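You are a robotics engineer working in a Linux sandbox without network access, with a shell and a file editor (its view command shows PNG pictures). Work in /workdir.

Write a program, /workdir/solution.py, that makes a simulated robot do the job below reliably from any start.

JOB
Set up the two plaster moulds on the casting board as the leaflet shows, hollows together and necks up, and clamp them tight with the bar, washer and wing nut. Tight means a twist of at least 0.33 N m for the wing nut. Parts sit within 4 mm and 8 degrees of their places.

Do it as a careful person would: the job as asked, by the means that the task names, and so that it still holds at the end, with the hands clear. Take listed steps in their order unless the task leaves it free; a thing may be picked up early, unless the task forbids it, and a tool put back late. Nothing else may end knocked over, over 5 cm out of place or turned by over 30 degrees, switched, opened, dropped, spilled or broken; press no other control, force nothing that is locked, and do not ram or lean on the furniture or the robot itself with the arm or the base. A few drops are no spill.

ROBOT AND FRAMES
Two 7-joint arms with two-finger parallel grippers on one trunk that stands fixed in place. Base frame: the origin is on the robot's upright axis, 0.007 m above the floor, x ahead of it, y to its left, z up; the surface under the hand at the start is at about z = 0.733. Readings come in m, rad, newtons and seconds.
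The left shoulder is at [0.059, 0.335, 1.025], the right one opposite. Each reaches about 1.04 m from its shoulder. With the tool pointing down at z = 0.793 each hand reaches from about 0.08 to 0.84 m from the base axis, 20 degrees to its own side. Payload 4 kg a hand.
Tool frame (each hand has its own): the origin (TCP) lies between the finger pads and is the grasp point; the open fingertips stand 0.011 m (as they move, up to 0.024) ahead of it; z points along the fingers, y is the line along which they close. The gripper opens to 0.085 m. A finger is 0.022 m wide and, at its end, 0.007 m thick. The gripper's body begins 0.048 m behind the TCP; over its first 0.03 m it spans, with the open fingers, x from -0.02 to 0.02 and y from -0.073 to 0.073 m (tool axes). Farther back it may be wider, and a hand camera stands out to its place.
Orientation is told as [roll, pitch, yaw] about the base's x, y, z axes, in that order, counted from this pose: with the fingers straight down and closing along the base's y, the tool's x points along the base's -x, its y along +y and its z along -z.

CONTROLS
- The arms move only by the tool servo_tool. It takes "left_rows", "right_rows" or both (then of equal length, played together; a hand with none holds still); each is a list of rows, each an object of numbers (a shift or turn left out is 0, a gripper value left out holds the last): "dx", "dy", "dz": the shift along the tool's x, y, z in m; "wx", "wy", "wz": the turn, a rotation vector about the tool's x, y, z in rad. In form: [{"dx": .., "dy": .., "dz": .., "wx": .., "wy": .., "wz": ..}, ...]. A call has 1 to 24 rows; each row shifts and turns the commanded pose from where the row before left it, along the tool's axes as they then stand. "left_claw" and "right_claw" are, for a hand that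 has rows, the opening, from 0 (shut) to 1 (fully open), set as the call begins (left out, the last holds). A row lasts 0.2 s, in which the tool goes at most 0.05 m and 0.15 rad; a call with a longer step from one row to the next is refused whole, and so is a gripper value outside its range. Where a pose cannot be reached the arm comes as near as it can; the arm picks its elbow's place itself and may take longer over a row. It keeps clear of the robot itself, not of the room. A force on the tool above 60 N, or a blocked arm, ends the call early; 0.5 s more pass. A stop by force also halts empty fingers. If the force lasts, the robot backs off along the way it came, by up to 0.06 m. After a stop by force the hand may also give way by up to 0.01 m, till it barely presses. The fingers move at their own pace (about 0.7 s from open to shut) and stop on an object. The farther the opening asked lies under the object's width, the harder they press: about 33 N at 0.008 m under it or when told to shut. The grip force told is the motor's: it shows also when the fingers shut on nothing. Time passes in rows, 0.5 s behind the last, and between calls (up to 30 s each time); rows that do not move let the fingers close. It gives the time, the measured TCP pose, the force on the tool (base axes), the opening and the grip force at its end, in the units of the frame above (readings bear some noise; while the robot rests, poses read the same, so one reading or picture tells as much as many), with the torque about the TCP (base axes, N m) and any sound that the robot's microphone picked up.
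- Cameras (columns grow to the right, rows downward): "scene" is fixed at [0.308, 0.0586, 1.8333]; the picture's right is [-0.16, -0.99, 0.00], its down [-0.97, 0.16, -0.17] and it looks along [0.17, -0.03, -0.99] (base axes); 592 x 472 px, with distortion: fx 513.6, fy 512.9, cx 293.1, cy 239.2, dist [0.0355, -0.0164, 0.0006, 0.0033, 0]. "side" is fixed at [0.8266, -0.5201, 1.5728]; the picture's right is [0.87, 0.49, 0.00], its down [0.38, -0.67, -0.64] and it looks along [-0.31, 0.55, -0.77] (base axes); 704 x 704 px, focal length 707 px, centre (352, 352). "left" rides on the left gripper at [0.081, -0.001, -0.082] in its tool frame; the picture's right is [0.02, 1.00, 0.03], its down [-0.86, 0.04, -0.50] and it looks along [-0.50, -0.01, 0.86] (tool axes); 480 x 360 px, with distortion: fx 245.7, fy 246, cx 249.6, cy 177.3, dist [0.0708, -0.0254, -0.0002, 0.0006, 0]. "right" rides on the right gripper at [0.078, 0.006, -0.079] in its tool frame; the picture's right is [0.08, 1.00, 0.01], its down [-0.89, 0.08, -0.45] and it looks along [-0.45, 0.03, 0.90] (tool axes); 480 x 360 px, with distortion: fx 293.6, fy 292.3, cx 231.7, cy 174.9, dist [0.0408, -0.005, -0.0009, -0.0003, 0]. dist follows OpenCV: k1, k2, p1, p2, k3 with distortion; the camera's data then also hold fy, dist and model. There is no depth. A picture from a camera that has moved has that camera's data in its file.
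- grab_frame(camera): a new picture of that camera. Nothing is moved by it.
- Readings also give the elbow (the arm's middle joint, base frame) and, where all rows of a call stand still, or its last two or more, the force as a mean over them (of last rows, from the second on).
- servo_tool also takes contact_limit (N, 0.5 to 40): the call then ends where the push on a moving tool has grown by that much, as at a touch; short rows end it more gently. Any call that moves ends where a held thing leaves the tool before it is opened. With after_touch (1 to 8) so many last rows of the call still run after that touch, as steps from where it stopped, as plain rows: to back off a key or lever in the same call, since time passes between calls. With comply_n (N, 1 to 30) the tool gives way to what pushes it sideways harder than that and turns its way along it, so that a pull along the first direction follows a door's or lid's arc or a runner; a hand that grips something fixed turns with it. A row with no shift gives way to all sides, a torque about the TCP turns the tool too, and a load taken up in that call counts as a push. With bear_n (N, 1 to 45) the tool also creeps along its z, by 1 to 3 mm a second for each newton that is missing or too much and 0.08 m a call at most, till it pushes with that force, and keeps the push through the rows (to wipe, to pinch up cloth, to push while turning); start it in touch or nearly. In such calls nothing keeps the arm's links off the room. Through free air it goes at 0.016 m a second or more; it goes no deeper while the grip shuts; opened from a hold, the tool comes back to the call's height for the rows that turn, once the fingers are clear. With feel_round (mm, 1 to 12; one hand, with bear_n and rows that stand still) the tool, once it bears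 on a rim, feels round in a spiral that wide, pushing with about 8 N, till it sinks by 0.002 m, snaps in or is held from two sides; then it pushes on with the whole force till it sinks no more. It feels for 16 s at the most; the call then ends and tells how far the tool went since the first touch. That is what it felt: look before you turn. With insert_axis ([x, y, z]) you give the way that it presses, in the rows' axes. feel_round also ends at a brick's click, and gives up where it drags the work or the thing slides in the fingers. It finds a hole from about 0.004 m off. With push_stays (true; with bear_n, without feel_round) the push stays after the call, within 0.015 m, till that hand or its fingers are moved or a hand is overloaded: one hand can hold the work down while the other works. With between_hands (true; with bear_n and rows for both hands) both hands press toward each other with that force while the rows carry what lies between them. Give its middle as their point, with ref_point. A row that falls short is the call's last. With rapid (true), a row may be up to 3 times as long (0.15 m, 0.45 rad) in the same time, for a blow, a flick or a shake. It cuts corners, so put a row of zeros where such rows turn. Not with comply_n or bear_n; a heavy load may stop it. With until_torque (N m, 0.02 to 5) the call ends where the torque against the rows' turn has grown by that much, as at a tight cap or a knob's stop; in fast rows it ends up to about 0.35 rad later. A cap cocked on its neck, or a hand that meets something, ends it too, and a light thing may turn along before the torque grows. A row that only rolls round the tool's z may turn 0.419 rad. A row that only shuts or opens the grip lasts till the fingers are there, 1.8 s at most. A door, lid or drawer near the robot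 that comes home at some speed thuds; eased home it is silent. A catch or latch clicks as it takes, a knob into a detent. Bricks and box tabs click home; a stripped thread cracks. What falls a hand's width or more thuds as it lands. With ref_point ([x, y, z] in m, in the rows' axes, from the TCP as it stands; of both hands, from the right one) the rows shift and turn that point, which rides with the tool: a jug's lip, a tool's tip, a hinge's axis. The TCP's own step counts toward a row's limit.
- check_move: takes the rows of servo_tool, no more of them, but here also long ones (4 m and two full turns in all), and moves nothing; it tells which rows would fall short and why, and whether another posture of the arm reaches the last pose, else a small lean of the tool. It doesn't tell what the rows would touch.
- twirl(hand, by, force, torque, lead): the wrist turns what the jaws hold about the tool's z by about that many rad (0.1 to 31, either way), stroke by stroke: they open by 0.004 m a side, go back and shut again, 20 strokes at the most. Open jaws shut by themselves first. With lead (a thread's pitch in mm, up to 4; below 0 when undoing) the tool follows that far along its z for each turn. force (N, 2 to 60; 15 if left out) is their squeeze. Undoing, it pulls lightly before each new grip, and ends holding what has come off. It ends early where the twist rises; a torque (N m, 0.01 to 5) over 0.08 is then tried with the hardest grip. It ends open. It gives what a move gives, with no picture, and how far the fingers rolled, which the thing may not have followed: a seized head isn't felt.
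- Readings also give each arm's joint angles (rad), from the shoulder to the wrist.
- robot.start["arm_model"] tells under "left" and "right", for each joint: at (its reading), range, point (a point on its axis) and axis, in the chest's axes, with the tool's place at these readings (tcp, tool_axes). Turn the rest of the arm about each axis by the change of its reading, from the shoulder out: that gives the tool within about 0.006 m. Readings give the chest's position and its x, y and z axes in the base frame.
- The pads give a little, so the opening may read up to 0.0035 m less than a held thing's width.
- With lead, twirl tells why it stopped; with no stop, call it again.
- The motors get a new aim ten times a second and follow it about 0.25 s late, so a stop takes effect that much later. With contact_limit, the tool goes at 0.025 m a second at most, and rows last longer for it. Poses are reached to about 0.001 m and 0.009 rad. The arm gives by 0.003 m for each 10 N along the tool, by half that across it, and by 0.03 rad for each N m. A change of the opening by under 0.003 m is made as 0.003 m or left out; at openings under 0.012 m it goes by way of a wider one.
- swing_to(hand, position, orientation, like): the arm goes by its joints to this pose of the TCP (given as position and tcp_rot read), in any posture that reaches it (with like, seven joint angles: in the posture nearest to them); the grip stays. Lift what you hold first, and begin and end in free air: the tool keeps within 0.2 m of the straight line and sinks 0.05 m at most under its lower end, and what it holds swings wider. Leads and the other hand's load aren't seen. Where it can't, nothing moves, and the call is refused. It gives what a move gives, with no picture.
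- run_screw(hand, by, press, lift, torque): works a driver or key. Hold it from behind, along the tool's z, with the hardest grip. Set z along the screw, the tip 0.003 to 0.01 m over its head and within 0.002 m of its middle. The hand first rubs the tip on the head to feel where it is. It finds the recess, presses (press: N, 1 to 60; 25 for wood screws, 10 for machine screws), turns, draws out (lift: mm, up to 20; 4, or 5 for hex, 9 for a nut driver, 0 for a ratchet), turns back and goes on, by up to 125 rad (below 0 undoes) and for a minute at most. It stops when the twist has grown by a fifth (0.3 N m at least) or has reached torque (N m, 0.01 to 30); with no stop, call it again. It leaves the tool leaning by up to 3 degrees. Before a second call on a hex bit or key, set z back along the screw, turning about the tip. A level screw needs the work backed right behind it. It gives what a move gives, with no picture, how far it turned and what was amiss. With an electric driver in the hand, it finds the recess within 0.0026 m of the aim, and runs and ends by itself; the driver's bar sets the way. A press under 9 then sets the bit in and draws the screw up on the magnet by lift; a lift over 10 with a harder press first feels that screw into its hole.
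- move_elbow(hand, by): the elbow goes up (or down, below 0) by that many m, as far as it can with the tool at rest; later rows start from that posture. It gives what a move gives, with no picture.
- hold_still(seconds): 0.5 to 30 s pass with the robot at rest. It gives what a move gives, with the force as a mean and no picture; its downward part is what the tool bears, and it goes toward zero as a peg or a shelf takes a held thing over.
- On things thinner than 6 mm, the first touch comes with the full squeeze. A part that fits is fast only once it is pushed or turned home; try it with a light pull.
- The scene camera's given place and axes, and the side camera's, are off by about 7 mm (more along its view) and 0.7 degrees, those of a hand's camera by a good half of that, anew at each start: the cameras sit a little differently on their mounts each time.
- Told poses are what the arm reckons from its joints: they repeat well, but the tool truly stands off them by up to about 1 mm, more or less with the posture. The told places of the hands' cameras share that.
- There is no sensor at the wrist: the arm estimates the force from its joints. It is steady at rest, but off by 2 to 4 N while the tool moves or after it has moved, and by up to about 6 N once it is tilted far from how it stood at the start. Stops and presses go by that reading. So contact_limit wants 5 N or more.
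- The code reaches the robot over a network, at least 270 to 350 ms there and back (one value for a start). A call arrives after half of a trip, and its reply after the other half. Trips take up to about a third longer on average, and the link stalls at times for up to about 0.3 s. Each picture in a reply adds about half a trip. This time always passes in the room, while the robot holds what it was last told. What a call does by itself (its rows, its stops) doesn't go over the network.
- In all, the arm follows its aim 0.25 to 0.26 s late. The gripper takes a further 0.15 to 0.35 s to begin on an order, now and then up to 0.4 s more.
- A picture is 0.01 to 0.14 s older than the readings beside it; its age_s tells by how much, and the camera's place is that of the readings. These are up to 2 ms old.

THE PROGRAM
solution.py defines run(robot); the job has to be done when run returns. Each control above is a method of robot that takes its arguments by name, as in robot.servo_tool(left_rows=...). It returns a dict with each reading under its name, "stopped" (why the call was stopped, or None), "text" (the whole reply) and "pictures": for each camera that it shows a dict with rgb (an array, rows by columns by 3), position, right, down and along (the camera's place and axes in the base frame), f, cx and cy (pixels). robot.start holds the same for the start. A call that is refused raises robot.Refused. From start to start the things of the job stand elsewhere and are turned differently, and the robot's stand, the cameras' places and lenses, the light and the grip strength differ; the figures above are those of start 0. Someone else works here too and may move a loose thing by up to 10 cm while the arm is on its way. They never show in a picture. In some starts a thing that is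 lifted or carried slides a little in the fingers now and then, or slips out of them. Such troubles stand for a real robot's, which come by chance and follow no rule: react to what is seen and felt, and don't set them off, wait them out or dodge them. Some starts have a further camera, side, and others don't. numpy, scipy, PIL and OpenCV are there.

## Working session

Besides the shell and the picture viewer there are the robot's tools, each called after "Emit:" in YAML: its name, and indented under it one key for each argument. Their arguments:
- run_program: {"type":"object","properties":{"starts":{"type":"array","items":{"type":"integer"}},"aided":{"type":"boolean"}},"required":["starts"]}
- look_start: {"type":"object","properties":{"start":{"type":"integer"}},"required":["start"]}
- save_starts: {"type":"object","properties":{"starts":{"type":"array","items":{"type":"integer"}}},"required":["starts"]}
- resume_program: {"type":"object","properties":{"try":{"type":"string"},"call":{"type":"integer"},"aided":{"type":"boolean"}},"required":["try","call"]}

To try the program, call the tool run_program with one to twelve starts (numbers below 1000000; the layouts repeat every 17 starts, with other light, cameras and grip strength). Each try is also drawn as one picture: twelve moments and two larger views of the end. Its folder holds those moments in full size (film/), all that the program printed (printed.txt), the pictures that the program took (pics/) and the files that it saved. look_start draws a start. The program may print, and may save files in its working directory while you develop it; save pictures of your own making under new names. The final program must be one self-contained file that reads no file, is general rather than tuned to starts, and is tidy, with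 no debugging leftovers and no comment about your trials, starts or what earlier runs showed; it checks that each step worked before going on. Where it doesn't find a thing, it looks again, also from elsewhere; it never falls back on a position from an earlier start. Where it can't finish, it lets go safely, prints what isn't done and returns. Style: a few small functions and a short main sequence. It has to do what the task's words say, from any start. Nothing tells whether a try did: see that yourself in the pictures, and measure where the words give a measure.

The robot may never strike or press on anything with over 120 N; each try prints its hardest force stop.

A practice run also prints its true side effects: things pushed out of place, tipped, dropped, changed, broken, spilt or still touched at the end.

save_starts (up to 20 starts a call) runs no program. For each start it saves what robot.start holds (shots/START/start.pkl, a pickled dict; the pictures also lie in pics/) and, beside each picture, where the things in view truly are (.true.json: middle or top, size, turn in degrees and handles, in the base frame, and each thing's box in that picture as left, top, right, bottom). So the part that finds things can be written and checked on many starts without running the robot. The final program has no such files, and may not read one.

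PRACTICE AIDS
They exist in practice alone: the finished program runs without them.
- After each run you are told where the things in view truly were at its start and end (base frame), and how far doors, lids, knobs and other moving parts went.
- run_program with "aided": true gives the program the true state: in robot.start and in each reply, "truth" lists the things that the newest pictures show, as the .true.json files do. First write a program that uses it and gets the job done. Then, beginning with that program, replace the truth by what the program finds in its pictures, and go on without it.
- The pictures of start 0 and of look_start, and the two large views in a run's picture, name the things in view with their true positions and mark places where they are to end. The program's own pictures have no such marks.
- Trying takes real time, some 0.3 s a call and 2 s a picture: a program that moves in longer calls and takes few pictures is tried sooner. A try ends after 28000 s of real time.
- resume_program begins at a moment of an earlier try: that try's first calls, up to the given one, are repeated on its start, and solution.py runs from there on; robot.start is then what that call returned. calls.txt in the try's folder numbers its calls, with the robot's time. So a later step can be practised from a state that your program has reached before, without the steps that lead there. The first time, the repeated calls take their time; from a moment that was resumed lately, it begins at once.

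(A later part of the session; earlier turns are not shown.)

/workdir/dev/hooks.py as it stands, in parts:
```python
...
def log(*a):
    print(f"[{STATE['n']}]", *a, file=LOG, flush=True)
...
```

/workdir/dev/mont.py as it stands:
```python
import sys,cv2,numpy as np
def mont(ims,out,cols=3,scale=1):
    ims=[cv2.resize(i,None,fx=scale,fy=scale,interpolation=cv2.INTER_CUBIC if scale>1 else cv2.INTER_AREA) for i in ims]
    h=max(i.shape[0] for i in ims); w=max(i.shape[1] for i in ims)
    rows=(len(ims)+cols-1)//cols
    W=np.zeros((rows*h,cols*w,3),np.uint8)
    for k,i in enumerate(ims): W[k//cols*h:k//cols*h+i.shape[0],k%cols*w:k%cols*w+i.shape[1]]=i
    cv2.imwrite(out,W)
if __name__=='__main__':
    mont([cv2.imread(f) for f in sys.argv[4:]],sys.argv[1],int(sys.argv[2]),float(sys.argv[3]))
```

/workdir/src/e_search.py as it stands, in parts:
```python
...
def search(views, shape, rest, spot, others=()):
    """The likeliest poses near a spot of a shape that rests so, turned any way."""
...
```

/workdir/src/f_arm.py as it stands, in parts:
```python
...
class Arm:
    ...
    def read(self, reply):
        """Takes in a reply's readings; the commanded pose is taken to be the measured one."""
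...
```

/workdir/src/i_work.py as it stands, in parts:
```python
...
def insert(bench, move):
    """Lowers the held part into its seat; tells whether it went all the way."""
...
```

Emit:
run_program:
  starts: [0,1,2,4,5,6,7,10]
  aided: true

```text
start 0: the program ran to its end; ended at 1436 s after 651 calls; force stops 0; side effects: none; picture: runs/018_start0/film.png
truly, at the start (base frame, m): casting board middle [0.628, 0.045, 0.816], turned 54.0 degrees; mould foot middle [0.7, 0.25, 0.745], turned 121.0 degrees; mould collar middle [0.481, -0.316, 0.749], turned -130.0 degrees; mould half middle [0.45, 0.307, 0.773], turned -9.0 degrees; mould half middle [0.539, 0.383, 0.773], turned -81.0 degrees; mould foot middle [0.689, 0.389, 0.745], turned -75.0 degrees; mould collar middle [0.68, -0.29, 0.749], turned 92.0 degrees; mould half middle [0.406, -0.235, 0.773], turned 92.0 degrees; mould half middle [0.584, -0.304, 0.773], turned 91.0 degrees; clamp bar middle [0.429, 0.02, 0.739], turned -122.0 degrees; thrust washer middle [0.56, -0.185, 0.737], turned -123.0 degrees; wing nut middle [0.409, 0.248, 0.739], turned -34.0 degrees
truly, at the end (base frame, m): casting board middle [0.628, 0.045, 0.816], turned 54.0 degrees; mould foot middle [0.592, -0.006, 0.764], turned 55.0 degrees; mould collar middle [0.665, 0.096, 0.855], turned -126.0 degrees; mould half middle [0.603, 0.009, 0.807], turned 55.0 degrees; mould half middle [0.676, 0.111, 0.807], turned 54.0 degrees; mould foot middle [0.665, 0.096, 0.764], turned 54.0 degrees; mould collar middle [0.592, -0.006, 0.855], turned 55.0 degrees; mould half middle [0.655, 0.082, 0.807], turned -126.0 degrees; mould half middle [0.582, -0.021, 0.807], turned -125.0 degrees; clamp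 bar middle [0.628, 0.045, 0.87], turned -125.0 degrees; thrust washer middle [0.629, 0.046, 0.881], turned -54.0 degrees; wing nut middle [0.421, 0.254, 0.74], turned -55.0 degrees
Not done: a wing nut won't go into its place.

start 1: the program ran to its end; ended at 1216 s after 562 calls; force stops 0; side effects: none; picture: runs/018_start1/film.png
truly, at the start (base frame, m): casting board middle [0.556, 0.094, 0.831], turned -94.0 degrees; mould foot middle [0.567, 0.399, 0.761], turned -141.0 degrees; mould collar middle [0.494, 0.275, 0.765], turned -109.0 degrees; mould half middle [0.388, 0.243, 0.789], turned 48.0 degrees; mould half middle [0.691, 0.181, 0.789], turned 142.0 degrees; mould foot middle [0.744, -0.178, 0.761], turned -155.0 degrees; mould collar middle [0.514, -0.248, 0.765], turned -64.0 degrees; mould half middle [0.41, -0.086, 0.789], turned -8.0 degrees; mould half middle [0.528, -0.081, 0.789], turned -172.0 degrees; clamp bar middle [0.43, 0.083, 0.756], turned -97.0 degrees; thrust washer middle [0.707, 0.016, 0.753], turned 77.0 degrees; wing nut middle [0.741, -0.05, 0.756], turned -121.0 degrees
truly, at the end (base frame, m): casting board middle [0.555, 0.094, 0.831], turned -93.0 degrees; mould foot middle [0.552, 0.033, 0.78], turned -93.0 degrees; mould collar middle [0.553, 0.032, 0.869], turned -93.0 degrees; mould half middle [0.554, 0.05, 0.822], turned 87.0 degrees; mould half middle [0.561, 0.173, 0.822], turned 87.0 degrees; mould foot middle [0.559, 0.156, 0.78], turned -93.0 degrees; mould collar middle [0.56, 0.156, 0.869], turned -93.0 degrees; mould half middle [0.559, 0.138, 0.822], turned -93.0 degrees; mould half middle [0.552, 0.015, 0.822], turned -93.0 degrees; clamp bar middle [0.556, 0.094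, 0.883], turned -93.0 degrees; thrust washer middle [0.556, 0.093, 0.894], turned 162.0 degrees; wing nut middle [0.555, 0.094, 0.909], turned 70.0 degrees
Done: both moulds are set up and clamped tight.

start 2: the program ran to its end; ended at 1292 s after 575 calls; force stops 0; side effects: none; picture: runs/018_start2/film.png
truly, at the start (base frame, m): casting board middle [0.572, 0.028, 0.82], turned -90.0 degrees; mould foot middle [0.376, 0.239, 0.75], turned 90.0 degrees; mould collar middle [0.475, 0.254, 0.754], turned -122.0 degrees; mould half middle [0.344, 0.337, 0.778], turned 6.0 degrees; mould half middle [0.669, 0.33, 0.778], turned -142.0 degrees; mould foot middle [0.534, -0.208, 0.75], turned 158.0 degrees; mould collar middle [0.584, -0.311, 0.754], turned 41.0 degrees; mould half middle [0.458, -0.183, 0.778], turned 168.0 degrees; mould half middle [0.664, -0.19, 0.778], turned -106.0 degrees; clamp bar middle [0.43, 0.06, 0.744], turned -94.0 degrees; thrust washer middle [0.674, 0.012, 0.742], turned -166.0 degrees; wing nut middle [0.729, 0.058, 0.744], turned 56.0 degrees
truly, at the end (base frame, m): casting board middle [0.573, 0.027, 0.82], turned -90.0 degrees; mould foot middle [0.573, -0.034, 0.769], turned 90.0 degrees; mould collar middle [0.574, 0.09, 0.859], turned -91.0 degrees; mould half middle [0.573, 0.072, 0.812], turned -91.0 degrees; mould half middle [0.574, 0.107, 0.812], turned 89.0 degrees; mould foot middle [0.574, 0.089, 0.769], turned 89.0 degrees; mould collar middle [0.572, -0.034, 0.858], turned 90.0 degrees; mould half middle [0.572, -0.016, 0.811], turned 90.0 degrees; mould half middle [0.572, -0.052, 0.811], turned -90.0 degrees; clamp bar middle [0.573, 0.027, 0.873], turned -91.0 degrees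; thrust washer middle [0.573, 0.028, 0.884], turned -84.0 degrees; wing nut middle [0.573, 0.027, 0.899], turned 35.0 degrees
Done: both moulds are set up and clamped tight.

start 4: the program ran to its end; ended at 1183 s after 523 calls; force stops 0; side effects: none; picture: runs/018_start4/film.png
truly, at the start (base frame, m): casting board middle [0.511, -0.024, 0.817], turned -79.0 degrees; mould foot middle [0.399, 0.314, 0.745], turned 155.0 degrees; mould collar middle [0.533, 0.302, 0.749], turned -13.0 degrees; mould half middle [0.483, 0.217, 0.773], turned 37.0 degrees; mould half middle [0.685, -0.002, 0.773], turned -95.0 degrees; mould foot middle [0.502, -0.36, 0.745], turned -30.0 degrees; mould collar middle [0.402, -0.394, 0.749], turned 105.0 degrees; mould half middle [0.446, -0.246, 0.773], turned 12.0 degrees; mould half middle [0.556, -0.224, 0.773], turned 174.0 degrees; clamp bar middle [0.35, -0.028, 0.739], turned 85.0 degrees; thrust washer middle [0.458, 0.153, 0.736], turned 80.0 degrees; wing nut middle [0.64, 0.083, 0.739], turned 67.0 degrees
truly, at the end (base frame, m): casting board middle [0.51, -0.024, 0.817], turned -81.0 degrees; mould foot middle [0.519, -0.088, 0.764], turned 99.0 degrees; mould collar middle [0.519, -0.088, 0.857], turned -80.0 degrees; mould half middle [0.522, -0.106, 0.809], turned -81.0 degrees; mould half middle [0.502, 0.021, 0.808], turned -81.0 degrees; mould foot middle [0.5, 0.039, 0.764], turned -82.0 degrees; mould collar middle [0.499, 0.039, 0.857], turned 99.0 degrees; mould half middle [0.516, -0.07, 0.809], turned 99.0 degrees; mould half middle [0.496, 0.058, 0.808], turned 99.0 degrees; clamp bar middle [0.509, -0.025, 0.872], turned 98.0 degrees; thrust washer middle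 [0.509, -0.024, 0.883], turned 123.0 degrees; wing nut middle [0.51, -0.024, 0.899], turned -61.0 degrees
Done: both moulds are set up and clamped tight.

start 5: the program ran to its end; ended at 1056 s after 448 calls; force stops 0; side effects: none; picture: runs/018_start5/film.png
truly, at the start (base frame, m): casting board middle [0.483, 0.185, 0.819], turned -174.0 degrees; mould foot middle [0.328, 0.347, 0.749], turned 39.0 degrees; mould collar middle [0.569, 0.327, 0.753], turned -7.0 degrees; mould half middle [0.443, 0.06, 0.777], turned -154.0 degrees; mould half middle [0.299, 0.246, 0.777], turned -140.0 degrees; mould foot middle [0.459, -0.173, 0.749], turned -68.0 degrees; mould collar middle [0.495, -0.27, 0.753], turned -26.0 degrees; mould half middle [0.547, -0.142, 0.777], turned -144.0 degrees; mould half middle [0.604, 0.073, 0.777], turned -3.0 degrees; clamp bar middle [0.429, -0.061, 0.743], turned 163.0 degrees; thrust washer middle [0.484, 0.422, 0.741], turned -36.0 degrees; wing nut middle [0.504, 0.067, 0.743], turned -90.0 degrees; leaflet middle [0.792, 0.143, 0.87], turned -91.0 degrees
truly, at the end (base frame, m): casting board middle [0.483, 0.185, 0.819], turned -174.0 degrees; mould foot middle [0.422, 0.179, 0.768], turned -175.0 degrees; mould collar middle [0.422, 0.179, 0.858], turned -175.0 degrees; mould half middle [0.563, 0.193, 0.81], turned 6.0 degrees; mould half middle [0.404, 0.178, 0.811], turned -175.0 degrees; mould foot middle [0.545, 0.191, 0.768], turned 6.0 degrees; mould collar middle [0.545, 0.192, 0.858], turned -174.0 degrees; mould half middle [0.527, 0.19, 0.811], turned -174.0 degrees; mould half middle [0.439, 0.181, 0.811], turned 5.0 degrees; clamp bar middle [0.483, 0.186, 0.872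], turned 5.0 degrees; thrust washer middle [0.483, 0.186, 0.883], turned -34.0 degrees; wing nut middle [0.483, 0.185, 0.898], turned -158.0 degrees; number thirteen tile middle [0.5, -0.864, 0.764], turned -89.0 degrees
Done: both moulds are set up and clamped tight.

start 6: the program ran to its end; ended at 1346 s after 595 calls; force stops 0; side effects: none; picture: runs/018_start6/film.png
truly, at the start (base frame, m): casting board middle [0.556, -0.106, 0.824], turned -86.0 degrees; mould foot middle [0.379, 0.123, 0.752], turned 93.0 degrees; mould collar middle [0.664, 0.273, 0.756], turned 171.0 degrees; mould half middle [0.718, -0.011, 0.781], turned -67.0 degrees; mould half middle [0.594, 0.163, 0.781], turned -39.0 degrees; mould foot middle [0.722, -0.164, 0.752], turned 89.0 degrees; mould collar middle [0.356, -0.312, 0.756], turned -138.0 degrees; mould half middle [0.566, -0.452, 0.781], turned 172.0 degrees; mould half middle [0.436, -0.353, 0.781], turned 118.0 degrees; clamp bar middle [0.376, -0.074, 0.746], turned -109.0 degrees; thrust washer middle [0.456, 0.033, 0.744], turned -157.0 degrees; wing nut middle [0.45, -0.085, 0.746], turned -92.0 degrees
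truly, at the end (base frame, m): casting board middle [0.556, -0.106, 0.824], turned -87.0 degrees; mould foot middle [0.552, -0.042, 0.771], turned 94.0 degrees; mould collar middle [0.551, -0.042, 0.865], turned 94.0 degrees; mould half middle [0.553, -0.061, 0.816], turned -86.0 degrees; mould half middle [0.55, -0.024, 0.816], turned 94.0 degrees; mould foot middle [0.56, -0.17, 0.771], turned 94.0 degrees; mould collar middle [0.559, -0.169, 0.864], turned -86.0 degrees; mould half middle [0.558, -0.151, 0.816], turned 94.0 degrees; mould half middle [0.56, -0.188, 0.816], turned -86.0 degrees; clamp bar middle [0.555, -0.105, 0.879], turned -86.0 degrees; thrust washer middle [0.556, -0.105, 0.891], turned -62.0 degrees; wing nut middle [0.556, -0.106, 0.906], turned 69.0 degrees
Done: both moulds are set up and clamped tight.

start 7: the program ran to its end; ended at 1024 s after 471 calls; force stops 0; side effects: none; picture: runs/018_start7/film.png
truly, at the start (base frame, m): casting board middle [0.543, 0.052, 0.822], turned -109.0 degrees; mould foot middle [0.729, -0.258, 0.751], turned 171.0 degrees; mould collar middle [0.355, -0.163, 0.755], turned 100.0 degrees; mould half middle [0.661, -0.065, 0.779], turned -157.0 degrees; mould half middle [0.377, 0.296, 0.779], turned -52.0 degrees; mould foot middle [0.659, 0.363, 0.751], turned 32.0 degrees; mould collar middle [0.48, 0.352, 0.755], turned 160.0 degrees; mould half middle [0.46, -0.107, 0.779], turned -43.0 degrees; mould half middle [0.544, -0.182, 0.779], turned 91.0 degrees; clamp bar middle [0.397, 0.021, 0.745], turned -95.0 degrees; thrust washer middle [0.693, 0.292, 0.742], turned 0.0 degrees; wing nut middle [0.412, 0.172, 0.745], turned -93.0 degrees; leaflet middle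 [0.858, 0.061, 0.871], turned -101.0 degrees
truly, at the end (base frame, m): casting board middle [0.543, 0.052, 0.822], turned -109.0 degrees; mould foot middle [0.523, -0.007, 0.77], turned 71.0 degrees; mould collar middle [0.564, 0.112, 0.862], turned 71.0 degrees; mould half middle [0.558, 0.095, 0.814], turned -109.0 degrees; mould half middle [0.57, 0.13, 0.814], turned 71.0 degrees; mould foot middle [0.564, 0.112, 0.77], turned 71.0 degrees; mould collar middle [0.522, -0.008, 0.862], turned 72.0 degrees; mould half middle [0.517, -0.025, 0.814], turned -109.0 degrees; mould half middle [0.529, 0.01, 0.814], turned 72.0 degrees; clamp bar middle [0.542, 0.052, 0.877], turned -109.0 degrees; thrust washer middle [0.543, 0.053, 0.888], turned 71.0 degrees; wing nut middle [0.543, 0.052, 0.903], turned 149.0 degrees; number twelve tile middle [0.365, -0.865, 0.767], turned -93.0 degrees
Done: both moulds are set up and clamped tight.

start 10: the program ran to its end; ended at 982 s after 437 calls; force stops 0; side effects: none; picture: runs/018_start10/film.png
truly, at the start (base frame, m): casting board middle [0.495, 0.075, 0.841], turned -86.0 degrees; mould foot middle [0.631, 0.392, 0.762], turned 105.0 degrees; mould collar middle [0.376, -0.014, 0.766], turned 65.0 degrees; mould half middle [0.623, 0.029, 0.793], turned -75.0 degrees; mould half middle [0.578, 0.283, 0.793], turned 84.0 degrees; mould foot middle [0.643, -0.183, 0.762], turned -109.0 degrees; mould collar middle [0.411, 0.285, 0.766], turned -66.0 degrees; mould half middle [0.369, -0.159, 0.793], turned -176.0 degrees; mould half middle [0.462, -0.268, 0.793], turned 54.0 degrees; clamp bar middle [0.303, 0.095, 0.755], turned -98.0 degrees; thrust washer middle [0.623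, -0.042, 0.752], turned -177.0 degrees; wing nut middle [0.285, -0.114, 0.755], turned -81.0 degrees; leaflet middle [0.809, 0.155, 0.88], turned -85.0 degrees
truly, at the end (base frame, m): casting board middle [0.496, 0.075, 0.841], turned -86.0 degrees; mould foot middle [0.492, 0.145, 0.783], turned 94.0 degrees; mould collar middle [0.503, 0.005, 0.885], turned 94.0 degrees; mould half middle [0.491, 0.165, 0.832], turned 94.0 degrees; mould half middle [0.501, 0.026, 0.832], turned 94.0 degrees; mould foot middle [0.502, 0.006, 0.783], turned -86.0 degrees; mould collar middle [0.493, 0.145, 0.885], turned -86.0 degrees; mould half middle [0.504, -0.014, 0.831], turned -86.0 degrees; mould half middle [0.494, 0.125, 0.832], turned -86.0 degrees; clamp bar middle [0.497, 0.074, 0.902], turned -85.0 degrees; thrust washer middle [0.497, 0.076, 0.914], turned -84.0 degrees; wing nut middle [0.496, 0.075, 0.931], turned -48.0 degrees
Done: both moulds are set up and clamped tight.
```

```bash
cd /workdir; cat > dev/digest.py <<'E'
import sys,glob,re,numpy as np
for d in sorted(glob.glob(f'/workdir/runs/{sys.argv[1]}*'),key=lambda d:int(d.split('start')[1])):
    L=open(d+'/log.txt').read().split('\n'); out=[]; tw=[]; moves=0; last=None; picked=True
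    for l in L:
        f=lambda p:[float(x) for x in re.search(p,l).group(1).split()]
        show=False
        if 'MOVE' in l:
            moves+=1
            if not picked: out.append('  not picked: '+last[:125])
            last=l; picked=False; show='SIDE' in l and 'nut' not in l
        elif 'held' in l: picked=True; x=f(r'\[([-\d. ]+)\]$'); show=f(r'share ([\d.]+)')[0]<.42 or max(np.abs(x[:3]))>2.5 or abs(x[4])>60
        elif ' review ' in l: show=f(r'moved ([\d.]+)')[0]>5 or f(r' ([\d.]+) \(')[0]<.45
        elif ' other ' in l: show=True
        elif 'track' in l: show=f(r'track ([\d.]+)')[0]<.42 or ('err' in l and max(np.abs(f(r'err \[([-\d. ]+)\]')))>1.9)
        elif 'over seat' in l: show=f(r'seat ([-\d.]+)')[0]>=2; l=l[:40]
        elif 'seated' in l: x=f(r' \[([-\d. ]+)\] goal'); show=f(r' ([\d.]+) \[')[0]<.42 or max(np.abs(x[:3]))>2 or max(np.abs(x[3:5]))>50
        elif 'twist' in l: tw.append(f(r'twist ([-\d.]+)')[0])
        elif 'found' in l: show=moves>0 and 'nut' not in l or ('err' in l and max(np.abs(f(r'err \[([-\d. ]+)\]')))>3)
        elif 'calibrated' in l or ' err ' in l or 'END' in l or not l.strip(): pass
        else: show=True
        if show: out.append('  '+l[:135])
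    T=open(d+'/trace.txt').read()
    print(d.split('/')[-1],'moves',moves,L[-2],'strokes',len(tw),tw[-3:],'sounds',re.findall(r'^(\d+) .*?((?:sound|heard)[^\]]{0,40})',T,re.M)[:8],'short',len(re.findall('out of reach',T)))
    n=int(sys.argv[2]) if len(sys.argv)>2 else 14
    print('\n'.join(out[:n]+(['  ... %d more'%(len(out)-n)] if len(out)>n else []))) if out else 0
E
python3 dev/digest.py 018 24
```

```text
018_start0 moves 30 [651] END cpu 66 strokes 0 [] sounds [] short 0
  [60]    review mould foot 0.00 (0.00 0.09) moved 3.4 err [37.5 88.4 -0.1] yaw -3.2 tilt 0.0/0
  [79]   found mould foot [650.9 300.5 745.1] 0.88 err [0.9 1.5 0.1] yaw 0.5 tilt 180.0/0
  not picked: [52] MOVE mould foot left seat cost 0.00 from [688.8 389.  762.9] to [664.5  96.3 781.4] tilts [0. 0.] w 51 gap 9 cpu 21
  [79] MOVE mould foot left SIDE cost 7.31 from [648.8 307.8 756.7] to [522.2 181.9 776.6] tilts [-40.  50.] w 51 gap 9 cpu 30
  [96]   found mould foot [528.2 192.7 768.8] 0.94 err [-0.8  0.7 -0.2] yaw -0.4 tilt 90.0/90
  [96] MOVE mould foot left SIDE cost 1.09 from [535.5 205.1 778. ] to [656.  289.4 759.2] tilts [-45.  45.] w 51 gap 9 cpu 32
  [102]    review mould foot 0.58 (0.34 0.49) moved 113.5 err [-0.7  0.1 -0.6] yaw 0.3 tilt 90.0/90
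  not picked: [96] MOVE mould foot left SIDE cost 1.09 from [535.5 205.1 778. ] to [656.  289.4 759.2] tilts [-45.  45.] w 51 gap 9 cpu 32
  [102] MOVE mould foot left SIDE cost 1.09 from [521.1 179.6 777.7] to [656.  289.4 759.2] tilts [-45.  45.] w 51 gap 9 cpu 34
  [121]   found mould foot [664.6 293.8 744.9] 0.94 err [-0.4  0.8 -0.1] yaw 0.1 tilt 180.0/0
  [121] MOVE mould foot left SIDE cost 7.33 from [659.3 290.7 757.1] to [723.9 258.6 775.1] tilts [-35.  55.] w 51 gap 9 cpu 37
  [140]   found mould foot [728.8 247.2 768.8] 0.94 err [-0.2  0.2 -0.2] yaw 0.2 tilt 90.0/90
  [140] MOVE mould foot left SIDE cost 6.00 from [731.4 242.6 781.8] to [574.  263.2 782. ] tilts [-0. -0.] w 51 gap 9 cpu 39
  [159]   found mould foot [573.1 257.7 768.6] 0.97 err [ 0.1 -0.3 -0.4] yaw -0.2 tilt 90.0/90
  [159] MOVE mould foot left SIDE cost 1.53 from [573.2 270.3 788.7] to [664.  314.1 757.3] tilts [-20.  70.] w 51 gap 9 cpu 42
  [163]    review mould foot 0.96 (0.64 0.50) moved 113.5 err [ 0.2 -0.  -0.3] yaw -0.0 tilt 90.0/90
  not picked: [159] MOVE mould foot left SIDE cost 1.53 from [573.2 270.3 788.7] to [664.  314.1 757.3] tilts [-20.  70.] w 51 gap 9 cpu 42
  [163] MOVE mould foot left SIDE cost 1.12 from [573.2 245.3 779.4] to [658.7 284.8 757.4] tilts [-35.  55.] w 51 gap 9 cpu 43
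  [180]   found mould foot [663.6 293.  744.6] 0.80 err [-0.4 -0.  -0.4] yaw 0.1 tilt 0.0/0
  [307]    track 0.40 err [ 1.5  0.2 -0.8] yaw 0.8 tilt 0.0/0
  [328]    track 0.42 err [ 2.3 -0.1 -0.9] yaw 1.3 tilt 0.0/0
  [331]    track 0.36 err [ 1.8 -0.1 -0.9] yaw 0.6 tilt 0.0/0
  [355]    over seat 6.6 stopped in row 22
  [375]    held washer share 0.64 [   4.4    0.1    0.7   -0.6 -350.8   -0.1]
  ... 50 more
018_start1 moves 15 [562] END cpu 38 strokes 12 [0.05, 0.51, 0.84] sounds [] short 0
  [226]    over seat 2.0 stopped in row 21
  [227]    over seat 2.0 None
  [236]    over seat 2.4 stopped in row 21
  [237]    over seat 2.4 None
  [264]    held washer share 0.69 [   5.3    0.     0.2   -0.1 -376.1   -0. ]
  [267]    held washer share 0.86 [  0.1   0.1  -0.   -0.4 -78.9   0. ]
  [269]    over seat 18.4 stopped in row 7
  [270]    over seat 18.4 stopped in row 5
  [278]    over seat 18.2 stopped in row 8
  [279]    over seat 18.2 stopped in row 5
  [287]    over seat 18.0 stopped in row 8
  [288]    over seat 18.0 stopped in row 5
  [296]   found washer [709.1  16.1 753.6] 0.92 err [0.1 1.1 0.6] yaw 0.0 tilt 0.0/0
  [315]    held washer share 0.90 [   5.7   -0.    -0.2    0.  -347.3    0. ]
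  [317]    over seat 18.7 stopped in row 7
  [318]    over seat 18.7 stopped in row 5
  [321]    held washer share 0.71 [ -5.6  -0.1   2.4   0.3 327.2  -0.1]
  [324]    held washer share 0.88 [   5.7    0.    -0.4   -0.2 -326.    -0. ]
  [326]    over seat 18.7 stopped in row 7
  [327]    over seat 18.7 stopped in row 5
  [330]    held washer share 0.69 [ -5.4   0.    2.4  -0.1 313.3   0. ]
  [333]    held washer share 0.89 [   5.9    0.    -0.9    0.  -312.2   -0. ]
  [335]    over seat 18.7 stopped in row 8
  [336]    over seat 18.6 stopped in row 5
  ... 14 more
018_start2 moves 29 [575] END cpu 49 strokes 14 [-0.04, 0.27, 0.84] sounds [] short 0
  [252]    over seat 2.8 stopped in row 15
  [253]    over seat 2.8 None
  [261]    over seat 2.5 None
  [262]    over seat 2.5 None
  [270]    over seat 2.8 stopped in row 15
  [271]    over seat 2.8 None
  [279]   found washer [672.9  12.3 741.8] 0.59 err [-1.1  0.3 -0.2] yaw -0.0 tilt 0.0/0
  [300]    over seat 3.2 stopped in row 15
  [301]    over seat 3.1 None
  [309]    over seat 2.0 stopped in row 15
  [326]    held wing nut share 0.68 [   2.9   -0.2   -3.1    1.4 -111.8   -0.6]
  [360]    review wing nut 0.43 (0.34 0.31) moved 34.2 err [ 9.1  0.3 -0.8] yaw 56.3 tilt 115.0/98
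  not picked: [352] MOVE wing nut left SIDE cost 1.50 from [574.7 268.4 762.9] to [ 576.2 -210.   762.2] tilts [-35.   59.9] w 42 gap 9 cpu
  [364]    review wing nut 0.68 (0.50 0.43) moved 28.7 err [ 1.5 -1.9 -0.8] yaw 0.0 tilt 115.0/98
  not picked: [360] MOVE wing nut left SIDE cost 1.50 from [572.4 265.4 762.9] to [ 576.2 -210.   762.2] tilts [-35.   59.9] w 42 gap 9 cpu
  [370]    review wing nut 0.46 (0.34 0.34) moved 31.3 err [ 7.5 -2.9 -0.6] yaw 53.8 tilt 115.0/98
  not picked: [364] MOVE wing nut left SIDE cost 1.50 from [575.5 268.9 762.9] to [ 576.2 -210.   762.2] tilts [-35.   59.9] w 42 gap 9 cpu
  [374]    review wing nut 0.69 (0.49 0.43) moved 26.3 err [ 1.3 -2.1 -0.6] yaw -0.2 tilt 115.0/98
  not picked: [370] MOVE wing nut left SIDE cost 1.50 from [571.1 262.6 763.1] to [ 576.2 -210.   762.2] tilts [-35.   59.9] w 42 gap 9 cpu
  [380]    review wing nut 0.44 (0.35 0.33) moved 35.5 err [ 9.2  1.7 -0.7] yaw 57.3 tilt 115.0/98
  not picked: [374] MOVE wing nut left SIDE cost 1.50 from [575.3 268.7 763.1] to [ 576.2 -210.   762.2] tilts [-35.   59.9] w 42 gap 9 cpu
  [384]    review wing nut 0.69 (0.50 0.46) moved 29.7 err [ 1.6 -2.3 -0.7] yaw 0.4 tilt 115.0/98
  not picked: [380] MOVE wing nut left SIDE cost 1.50 from [572.5 266.6 763.1] to [ 576.2 -210.   762.2] tilts [-35.   59.9] w 42 gap 9 cpu
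  [386]    review wing nut 0.69 (0.58 0.52) moved 5.4 err [-1.8 -4.3 -0.7] yaw -3.6 tilt 115.0/98
  ... 19 more
018_start4 moves 17 [523] END cpu 44 strokes 14 [0.51, 0.53, 1.04] sounds [] short 0
  [228]    over seat 2.0 stopped in row 22
  [252]    over seat 2.1 None
  [253]    over seat 2.0 None
  [261]    over seat 2.1 stopped in row 15
  [279]    held wing nut share 0.62 [  0.3   0.1   0.6  -0.1 -82.3   0.1]
  [377]    review wing nut 0.32 (0.21 0.11) moved 13.2 err [30.8 74.4 -0.4] yaw 1.8 tilt 0.0/0
  not picked: [368] MOVE wing nut right seat cost 0.00 from [ 559.5 -270.8  762.7] to [510.2 -24.3 923.7] tilts [0. 0.] w 44 gap 9 cpu 38
018_start5 moves 13 [448] END cpu 38 strokes 15 [0.02, 0.2, 0.94] sounds [('291', "heard: thud'")] short 8
  [136]    held mould half share 0.35 [-0.1  0.3 -0.1  1.3 -0.6  1.4]
  [250]    over seat 2.7 stopped in row 15
  [251]    over seat 2.5 None
  [259]    over seat 2.1 stopped in row 15
  [260]    over seat 2.2 None
  [284] REFUSED swing_to it found no way there; nothing moved
018_start6 moves 17 [595] END cpu 37 strokes 13 [0.04, 0.09, 0.67] sounds [] short 0
  [227]    over seat 2.1 None
  [228]    over seat 2.0 None
  [251]    over seat 2.5 stopped in row 15
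  [252]    over seat 2.4 None
  [260]    over seat 2.2 stopped in row 15
  [261]    over seat 2.1 None
  [269]    over seat 2.5 stopped in row 15
  [270]    over seat 2.4 None
  [278]   found washer [455.1  32.8 744. ] 0.77 err [ 0.1 -0.2 -0. ] yaw -0.0 tilt 0.0/0
  [299]    over seat 2.7 stopped in row 15
  [300]    over seat 2.4 None
  [308]    over seat 2.8 stopped in row 15
  [309]    over seat 2.8 None
  [315]    held washer share 0.60 [   5.3    0.1   -1.9   -0.1 -279.1    0. ]
  [317]    over seat 20.8 stopped in row 6
  [318]    over seat 20.7 stopped in row 5
  [321]    held washer share 0.72 [  -1.8    0.     3.9   -0.1 -195.5   -0. ]
  [326]   found washer [453.   32.4 743.8] 0.60 err [ 0.   0.4 -0.2] yaw 0.0 tilt 0.0/0
  [347]    over seat 4.0 stopped in row 15
  [348]    over seat 3.8 None
  [356]    over seat 2.4 stopped in row 15
  [357]    over seat 2.6 None
  [365]    over seat 2.4 stopped in row 15
  [366]    over seat 2.4 None
  ... 10 more
018_start7 moves 15 [471] END cpu 36 strokes 13 [0.04, 0.03, 0.75] sounds [('182', "heard: thud', 'stopped (left hand): the held ")] short 0
  [47]    held mould foot share 0.79 [-0.5  0.1  3.2  0.2 -4.8  1.4]
  [141]    held mould half share 0.79 [ -0.1  -0.    4.    0.1 -16.8   0.9]
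  [164]    held mould half share 0.43 [-0.5 -0.   6.3  0.2 17.3  0.9]
  [182] DROPPED
  [183]   found mould collar [479.8 326.5 754.7] 0.78 err [-1.2  1.5 -0.3] yaw 0.2 tilt 0.0/0
  not picked: [169] MOVE mould collar left seat cost 0.00 from [479.4 352.4 762.6] to [522.6  -6.5 868.3] tilts [0. 0.] w 52 gap 9 cpu 26
  [242]    over seat 3.5 stopped in row 22
  [243]    over seat 3.1 None
  [252]    over seat 2.8 stopped in row 22
  [253]    over seat 2.9 None
  [262]    over seat 2.3 stopped in row 22
  [263]    over seat 2.3 None
  [272]   found clamp bar [396.2  20.7 744.5] 0.96 err [-0.8  0.7 -0.5] yaw -0.0 tilt 0.0/0
  [284] DROPPED
  [285]   found clamp bar [382.3  23.7 744.5] 0.93 err [-0.7  0.7 -0.5] yaw -0.3 tilt 0.0/0
  not picked: [272] MOVE clamp bar left seat cost 0.00 from [396.2  20.7 762.6] to [542.2  52.6 892.7] tilts [0. 0.] w 40 gap 9 cpu 30
  [344]    held wing nut share 0.59 [-2.7 -0.1  2.8  0.5 33.6 -0. ]
018_start10 moves 13 [437] END cpu 38 strokes 15 [-0.06, 0.48, 0.72] sounds [] short 0
  [311]    held wing nut share 0.66 [-1.  -0.1 -0.2  0.5 70.3  0. ]
```

```bash
cd /workdir && cat > dev/errs.py <<'E'
import sys,glob,re,numpy as np,collections
np.set_printoptions(precision=1,suppress=True,linewidth=200)
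D=collections.defaultdict(list)
for f in glob.glob(f'/workdir/runs/{sys.argv[1]}*/log.txt'):
    over=None
    for l in open(f):
        if 'over seat' in l: over=float(re.search(r'seat ([-\d.]+)',l).group(1))
        m=re.search(r'seated ([a-z ]+) ([\d.]+) .*goal err \[([-\d. ]+)\] yaw ([-\d.]+)',l)
        if m: D[m.group(1)+('' if over is not None else ' end')].append([float(x) for x in m.group(3).split()]+[float(m.group(4)),over or 0,float(m.group(2))*10]); over=None
for k,v in D.items(): v=np.array(v); print(f'{k:14s}',len(v),'mean',v.mean(0),'min',v.min(0),'max',v.max(0))
E
python3 dev/errs.py 018; grep -n -A1 "held washer" runs/018_start1/log.txt | cut -c1-120 | grep -v '^--' | head -24; python3 dev/mont.py /tmp/m.jpg 4 0.42 runs/018_start1/o{258_review,264_held,267_held,273_held,276_held,315_held}.jpg runs/018_start2/o{326_held,364_review}.jpg
```

```text
mould foot     16 mean [-0.5 -0.1 -1.2 -0.1  0.7  9.1] min [-1.2 -1.5 -1.6 -0.6 -0.2  8.5] max [ 0.4  1.1 -0.6  0.6  1.6  9.4]
mould half     32 mean [-0.3  0.  -1.4 -0.1  0.8  6.9] min [-1.6 -1.5 -1.8 -0.5  0.   6.2] max [ 1.   1.2 -0.4  0.5  1.6  7.7]
mould collar   16 mean [-0.  -0.  -1.2  0.1  1.   7.4] min [-0.7 -1.6 -1.9 -0.4  0.1  6. ] max [ 0.8  1.3 -0.4  0.9  1.7  8.2]
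clamp bar      8 mean [-0.3  0.  -2.1  0.   1.7  7.7] min [-1.5 -1.6 -2.8 -0.5  1.4  7. ] max [ 0.5  1.1 -1.7  0.4  2.   8.6]
washer         8 mean [-0.5  0.  -2.3  0.   1.5  9. ] min [-1.1 -1.1 -2.7  0.   0.3  8.6] max [ 0.3  1.1 -1.7  0.   2.   9.3]
wing nut       7 mean [-0.1 -0.3 -1.6  0.3  0.8  7.6] min [-1.2 -1.1 -2.7 -0.3 -0.1  7.1] max [1.6 0.6 0.1 0.6 1.7 8.2]
wing nut end   7 mean [-0.4  0.  -1.7 -0.6  0.   7.2] min [-1.1 -1.3 -1.9 -3.7  0.   6.6] max [ 1.3  1.1 -1.1  2.1  0.   7.5]
141:[264]    held washer share 0.69 [   5.3    0.     0.2   -0.1 -376.1   -0. ]
142-[264]        err [ 0.8  1.6 -0.5] yaw -0.0 tilt 21.3/0
144:[267]    held washer share 0.86 [  0.1   0.1  -0.   -0.4 -78.9   0. ]
145-[267]        err [ 0.3  1.  -0.4] yaw -0.0 tilt 4.8/21
149:[273]    held washer share 0.87 [ -0.1  -0.1   0.8   0.4 -35.7  -0. ]
150-[273]        err [ 0.7  1.2 -1.5] yaw -0.0 tilt 2.0/26
152:[276]    held washer share 0.92 [ 0.6  0.  -0.4 -0.2 -3.2 -0. ]
153-[276]        err [ 0.3  1.1 -0.8] yaw 0.0 tilt 0.4/28
157:[282]    held washer share 0.74 [-0.  -0.1  0.3  0.3 -5.4 -0. ]
158-[282]        err [ 0.1  0.6 -1. ] yaw 0.0 tilt 0.2/28
160:[285]    held washer share 0.92 [-0.3 -0.  -0.1  0.1 -8.3  0. ]
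161-[285]        err [ 0.   0.7 -0.9] yaw 0.0 tilt 0.7/28
165:[291]    held washer share 0.65 [ 0.7 -0.1 -0.9  0.3  1.  -0. ]
166-[291]        err [0.4 0.2 0.2] yaw 0.0 tilt 0.0/29
172:[312]    held washer share 0.81 [-0.4  0.   0.2 -0.  -2.4  0. ]
173-[312]        err [-0.5  0.3 -0.4] yaw -0.0 tilt 0.1/0
175:[315]    held washer share 0.90 [   5.7   -0.    -0.2    0.  -347.3    0. ]
176-[315]        err [0.3 1.5 0.4] yaw -0.0 tilt 20.0/0
180:[321]    held washer share 0.71 [ -5.6  -0.1   2.4   0.3 327.2  -0.1]
181-[321]        err [-0.  -0.3 -1.5] yaw -0.0 tilt 17.5/19
183:[324]    held washer share 0.88 [   5.7    0.    -0.4   -0.2 -326.    -0. ]
184-[324]        err [-0.   0.9  0.6] yaw 0.0 tilt 18.7/1
188:[330]    held washer share 0.69 [ -5.4   0.    2.4  -0.1 313.3   0. ]
189-[330]        err [ 0.5  0.1 -1.6] yaw -0.0 tilt 16.8/19[ WARN:0@0.031] global loadsave.cpp:275 findDecoder imread_('runs/018_start1/o258_review.jpg'): can't open/read file: check file path/integrity
Traceback (most recent call last):
  File "/workdir/dev/mont.py", line 10, in <module>
    mont([cv2.imread(f) for f in sys.argv[4:]],sys.argv[1],int(sys.argv[2]),float(sys.argv[3]))
    ~~~~^^^^^^^^^^^^^^^^^^^^^^^^^^^^^^^^^^^^^^^^^^^^^^^^^^^^^^^^^^^^^^^^^^^^^^^^^^^^^^^^^^^^^^^
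  File "/workdir/dev/mont.py", line 3, in mont
    ims=[cv2.resize(i,None,fx=scale,fy=scale,interpolation=cv2.INTER_CUBIC if scale>1 else cv2.INTER_AREA) for i in ims]
         ~~~~~~~~~~^^^^^^^^^^^^^^^^^^^^^^^^^^^^^^^^^^^^^^^^^^^^^^^^^^^^^^^^^^^^^^^^^^^^^^^^^^^^^^^^^^^^^^^
cv2.error: OpenCV(4.12.0) /io/opencv/modules/imgproc/src/resize.cpp:4208: error: (-215:Assertion failed) !ssize.empty() in function 'resize'
```

View /tmp/m.jpg

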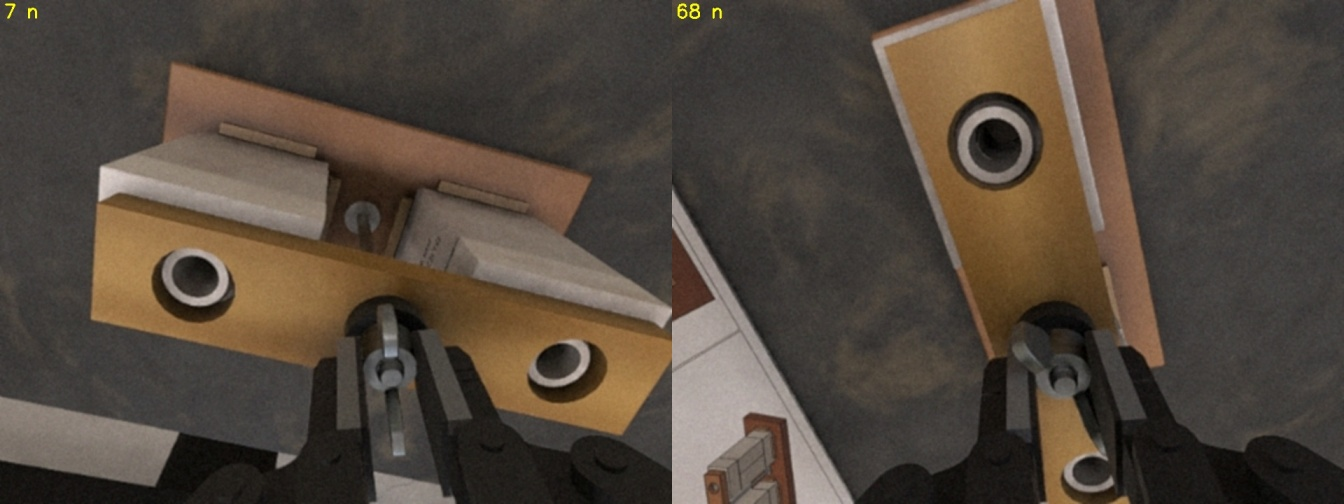

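```bash
cd /workdir && python3 - <<'E'
import sys; sys.path.insert(0,'dev')
import cv2
from mont import mont
fs=[f'runs/018_start1/o{k}_held.jpg' for k in (264,267,276,312,315,324)]+['runs/018_start2/o326_held.jpg']
ims=[cv2.imread(f)[300:640,300:700] for f in fs]+[cv2.imread('runs/018_start2/o360_review.jpg')[300:640,300:700]]
mont(ims,'/tmp/m.jpg',4,1)
E
```

```text
(no output)
```

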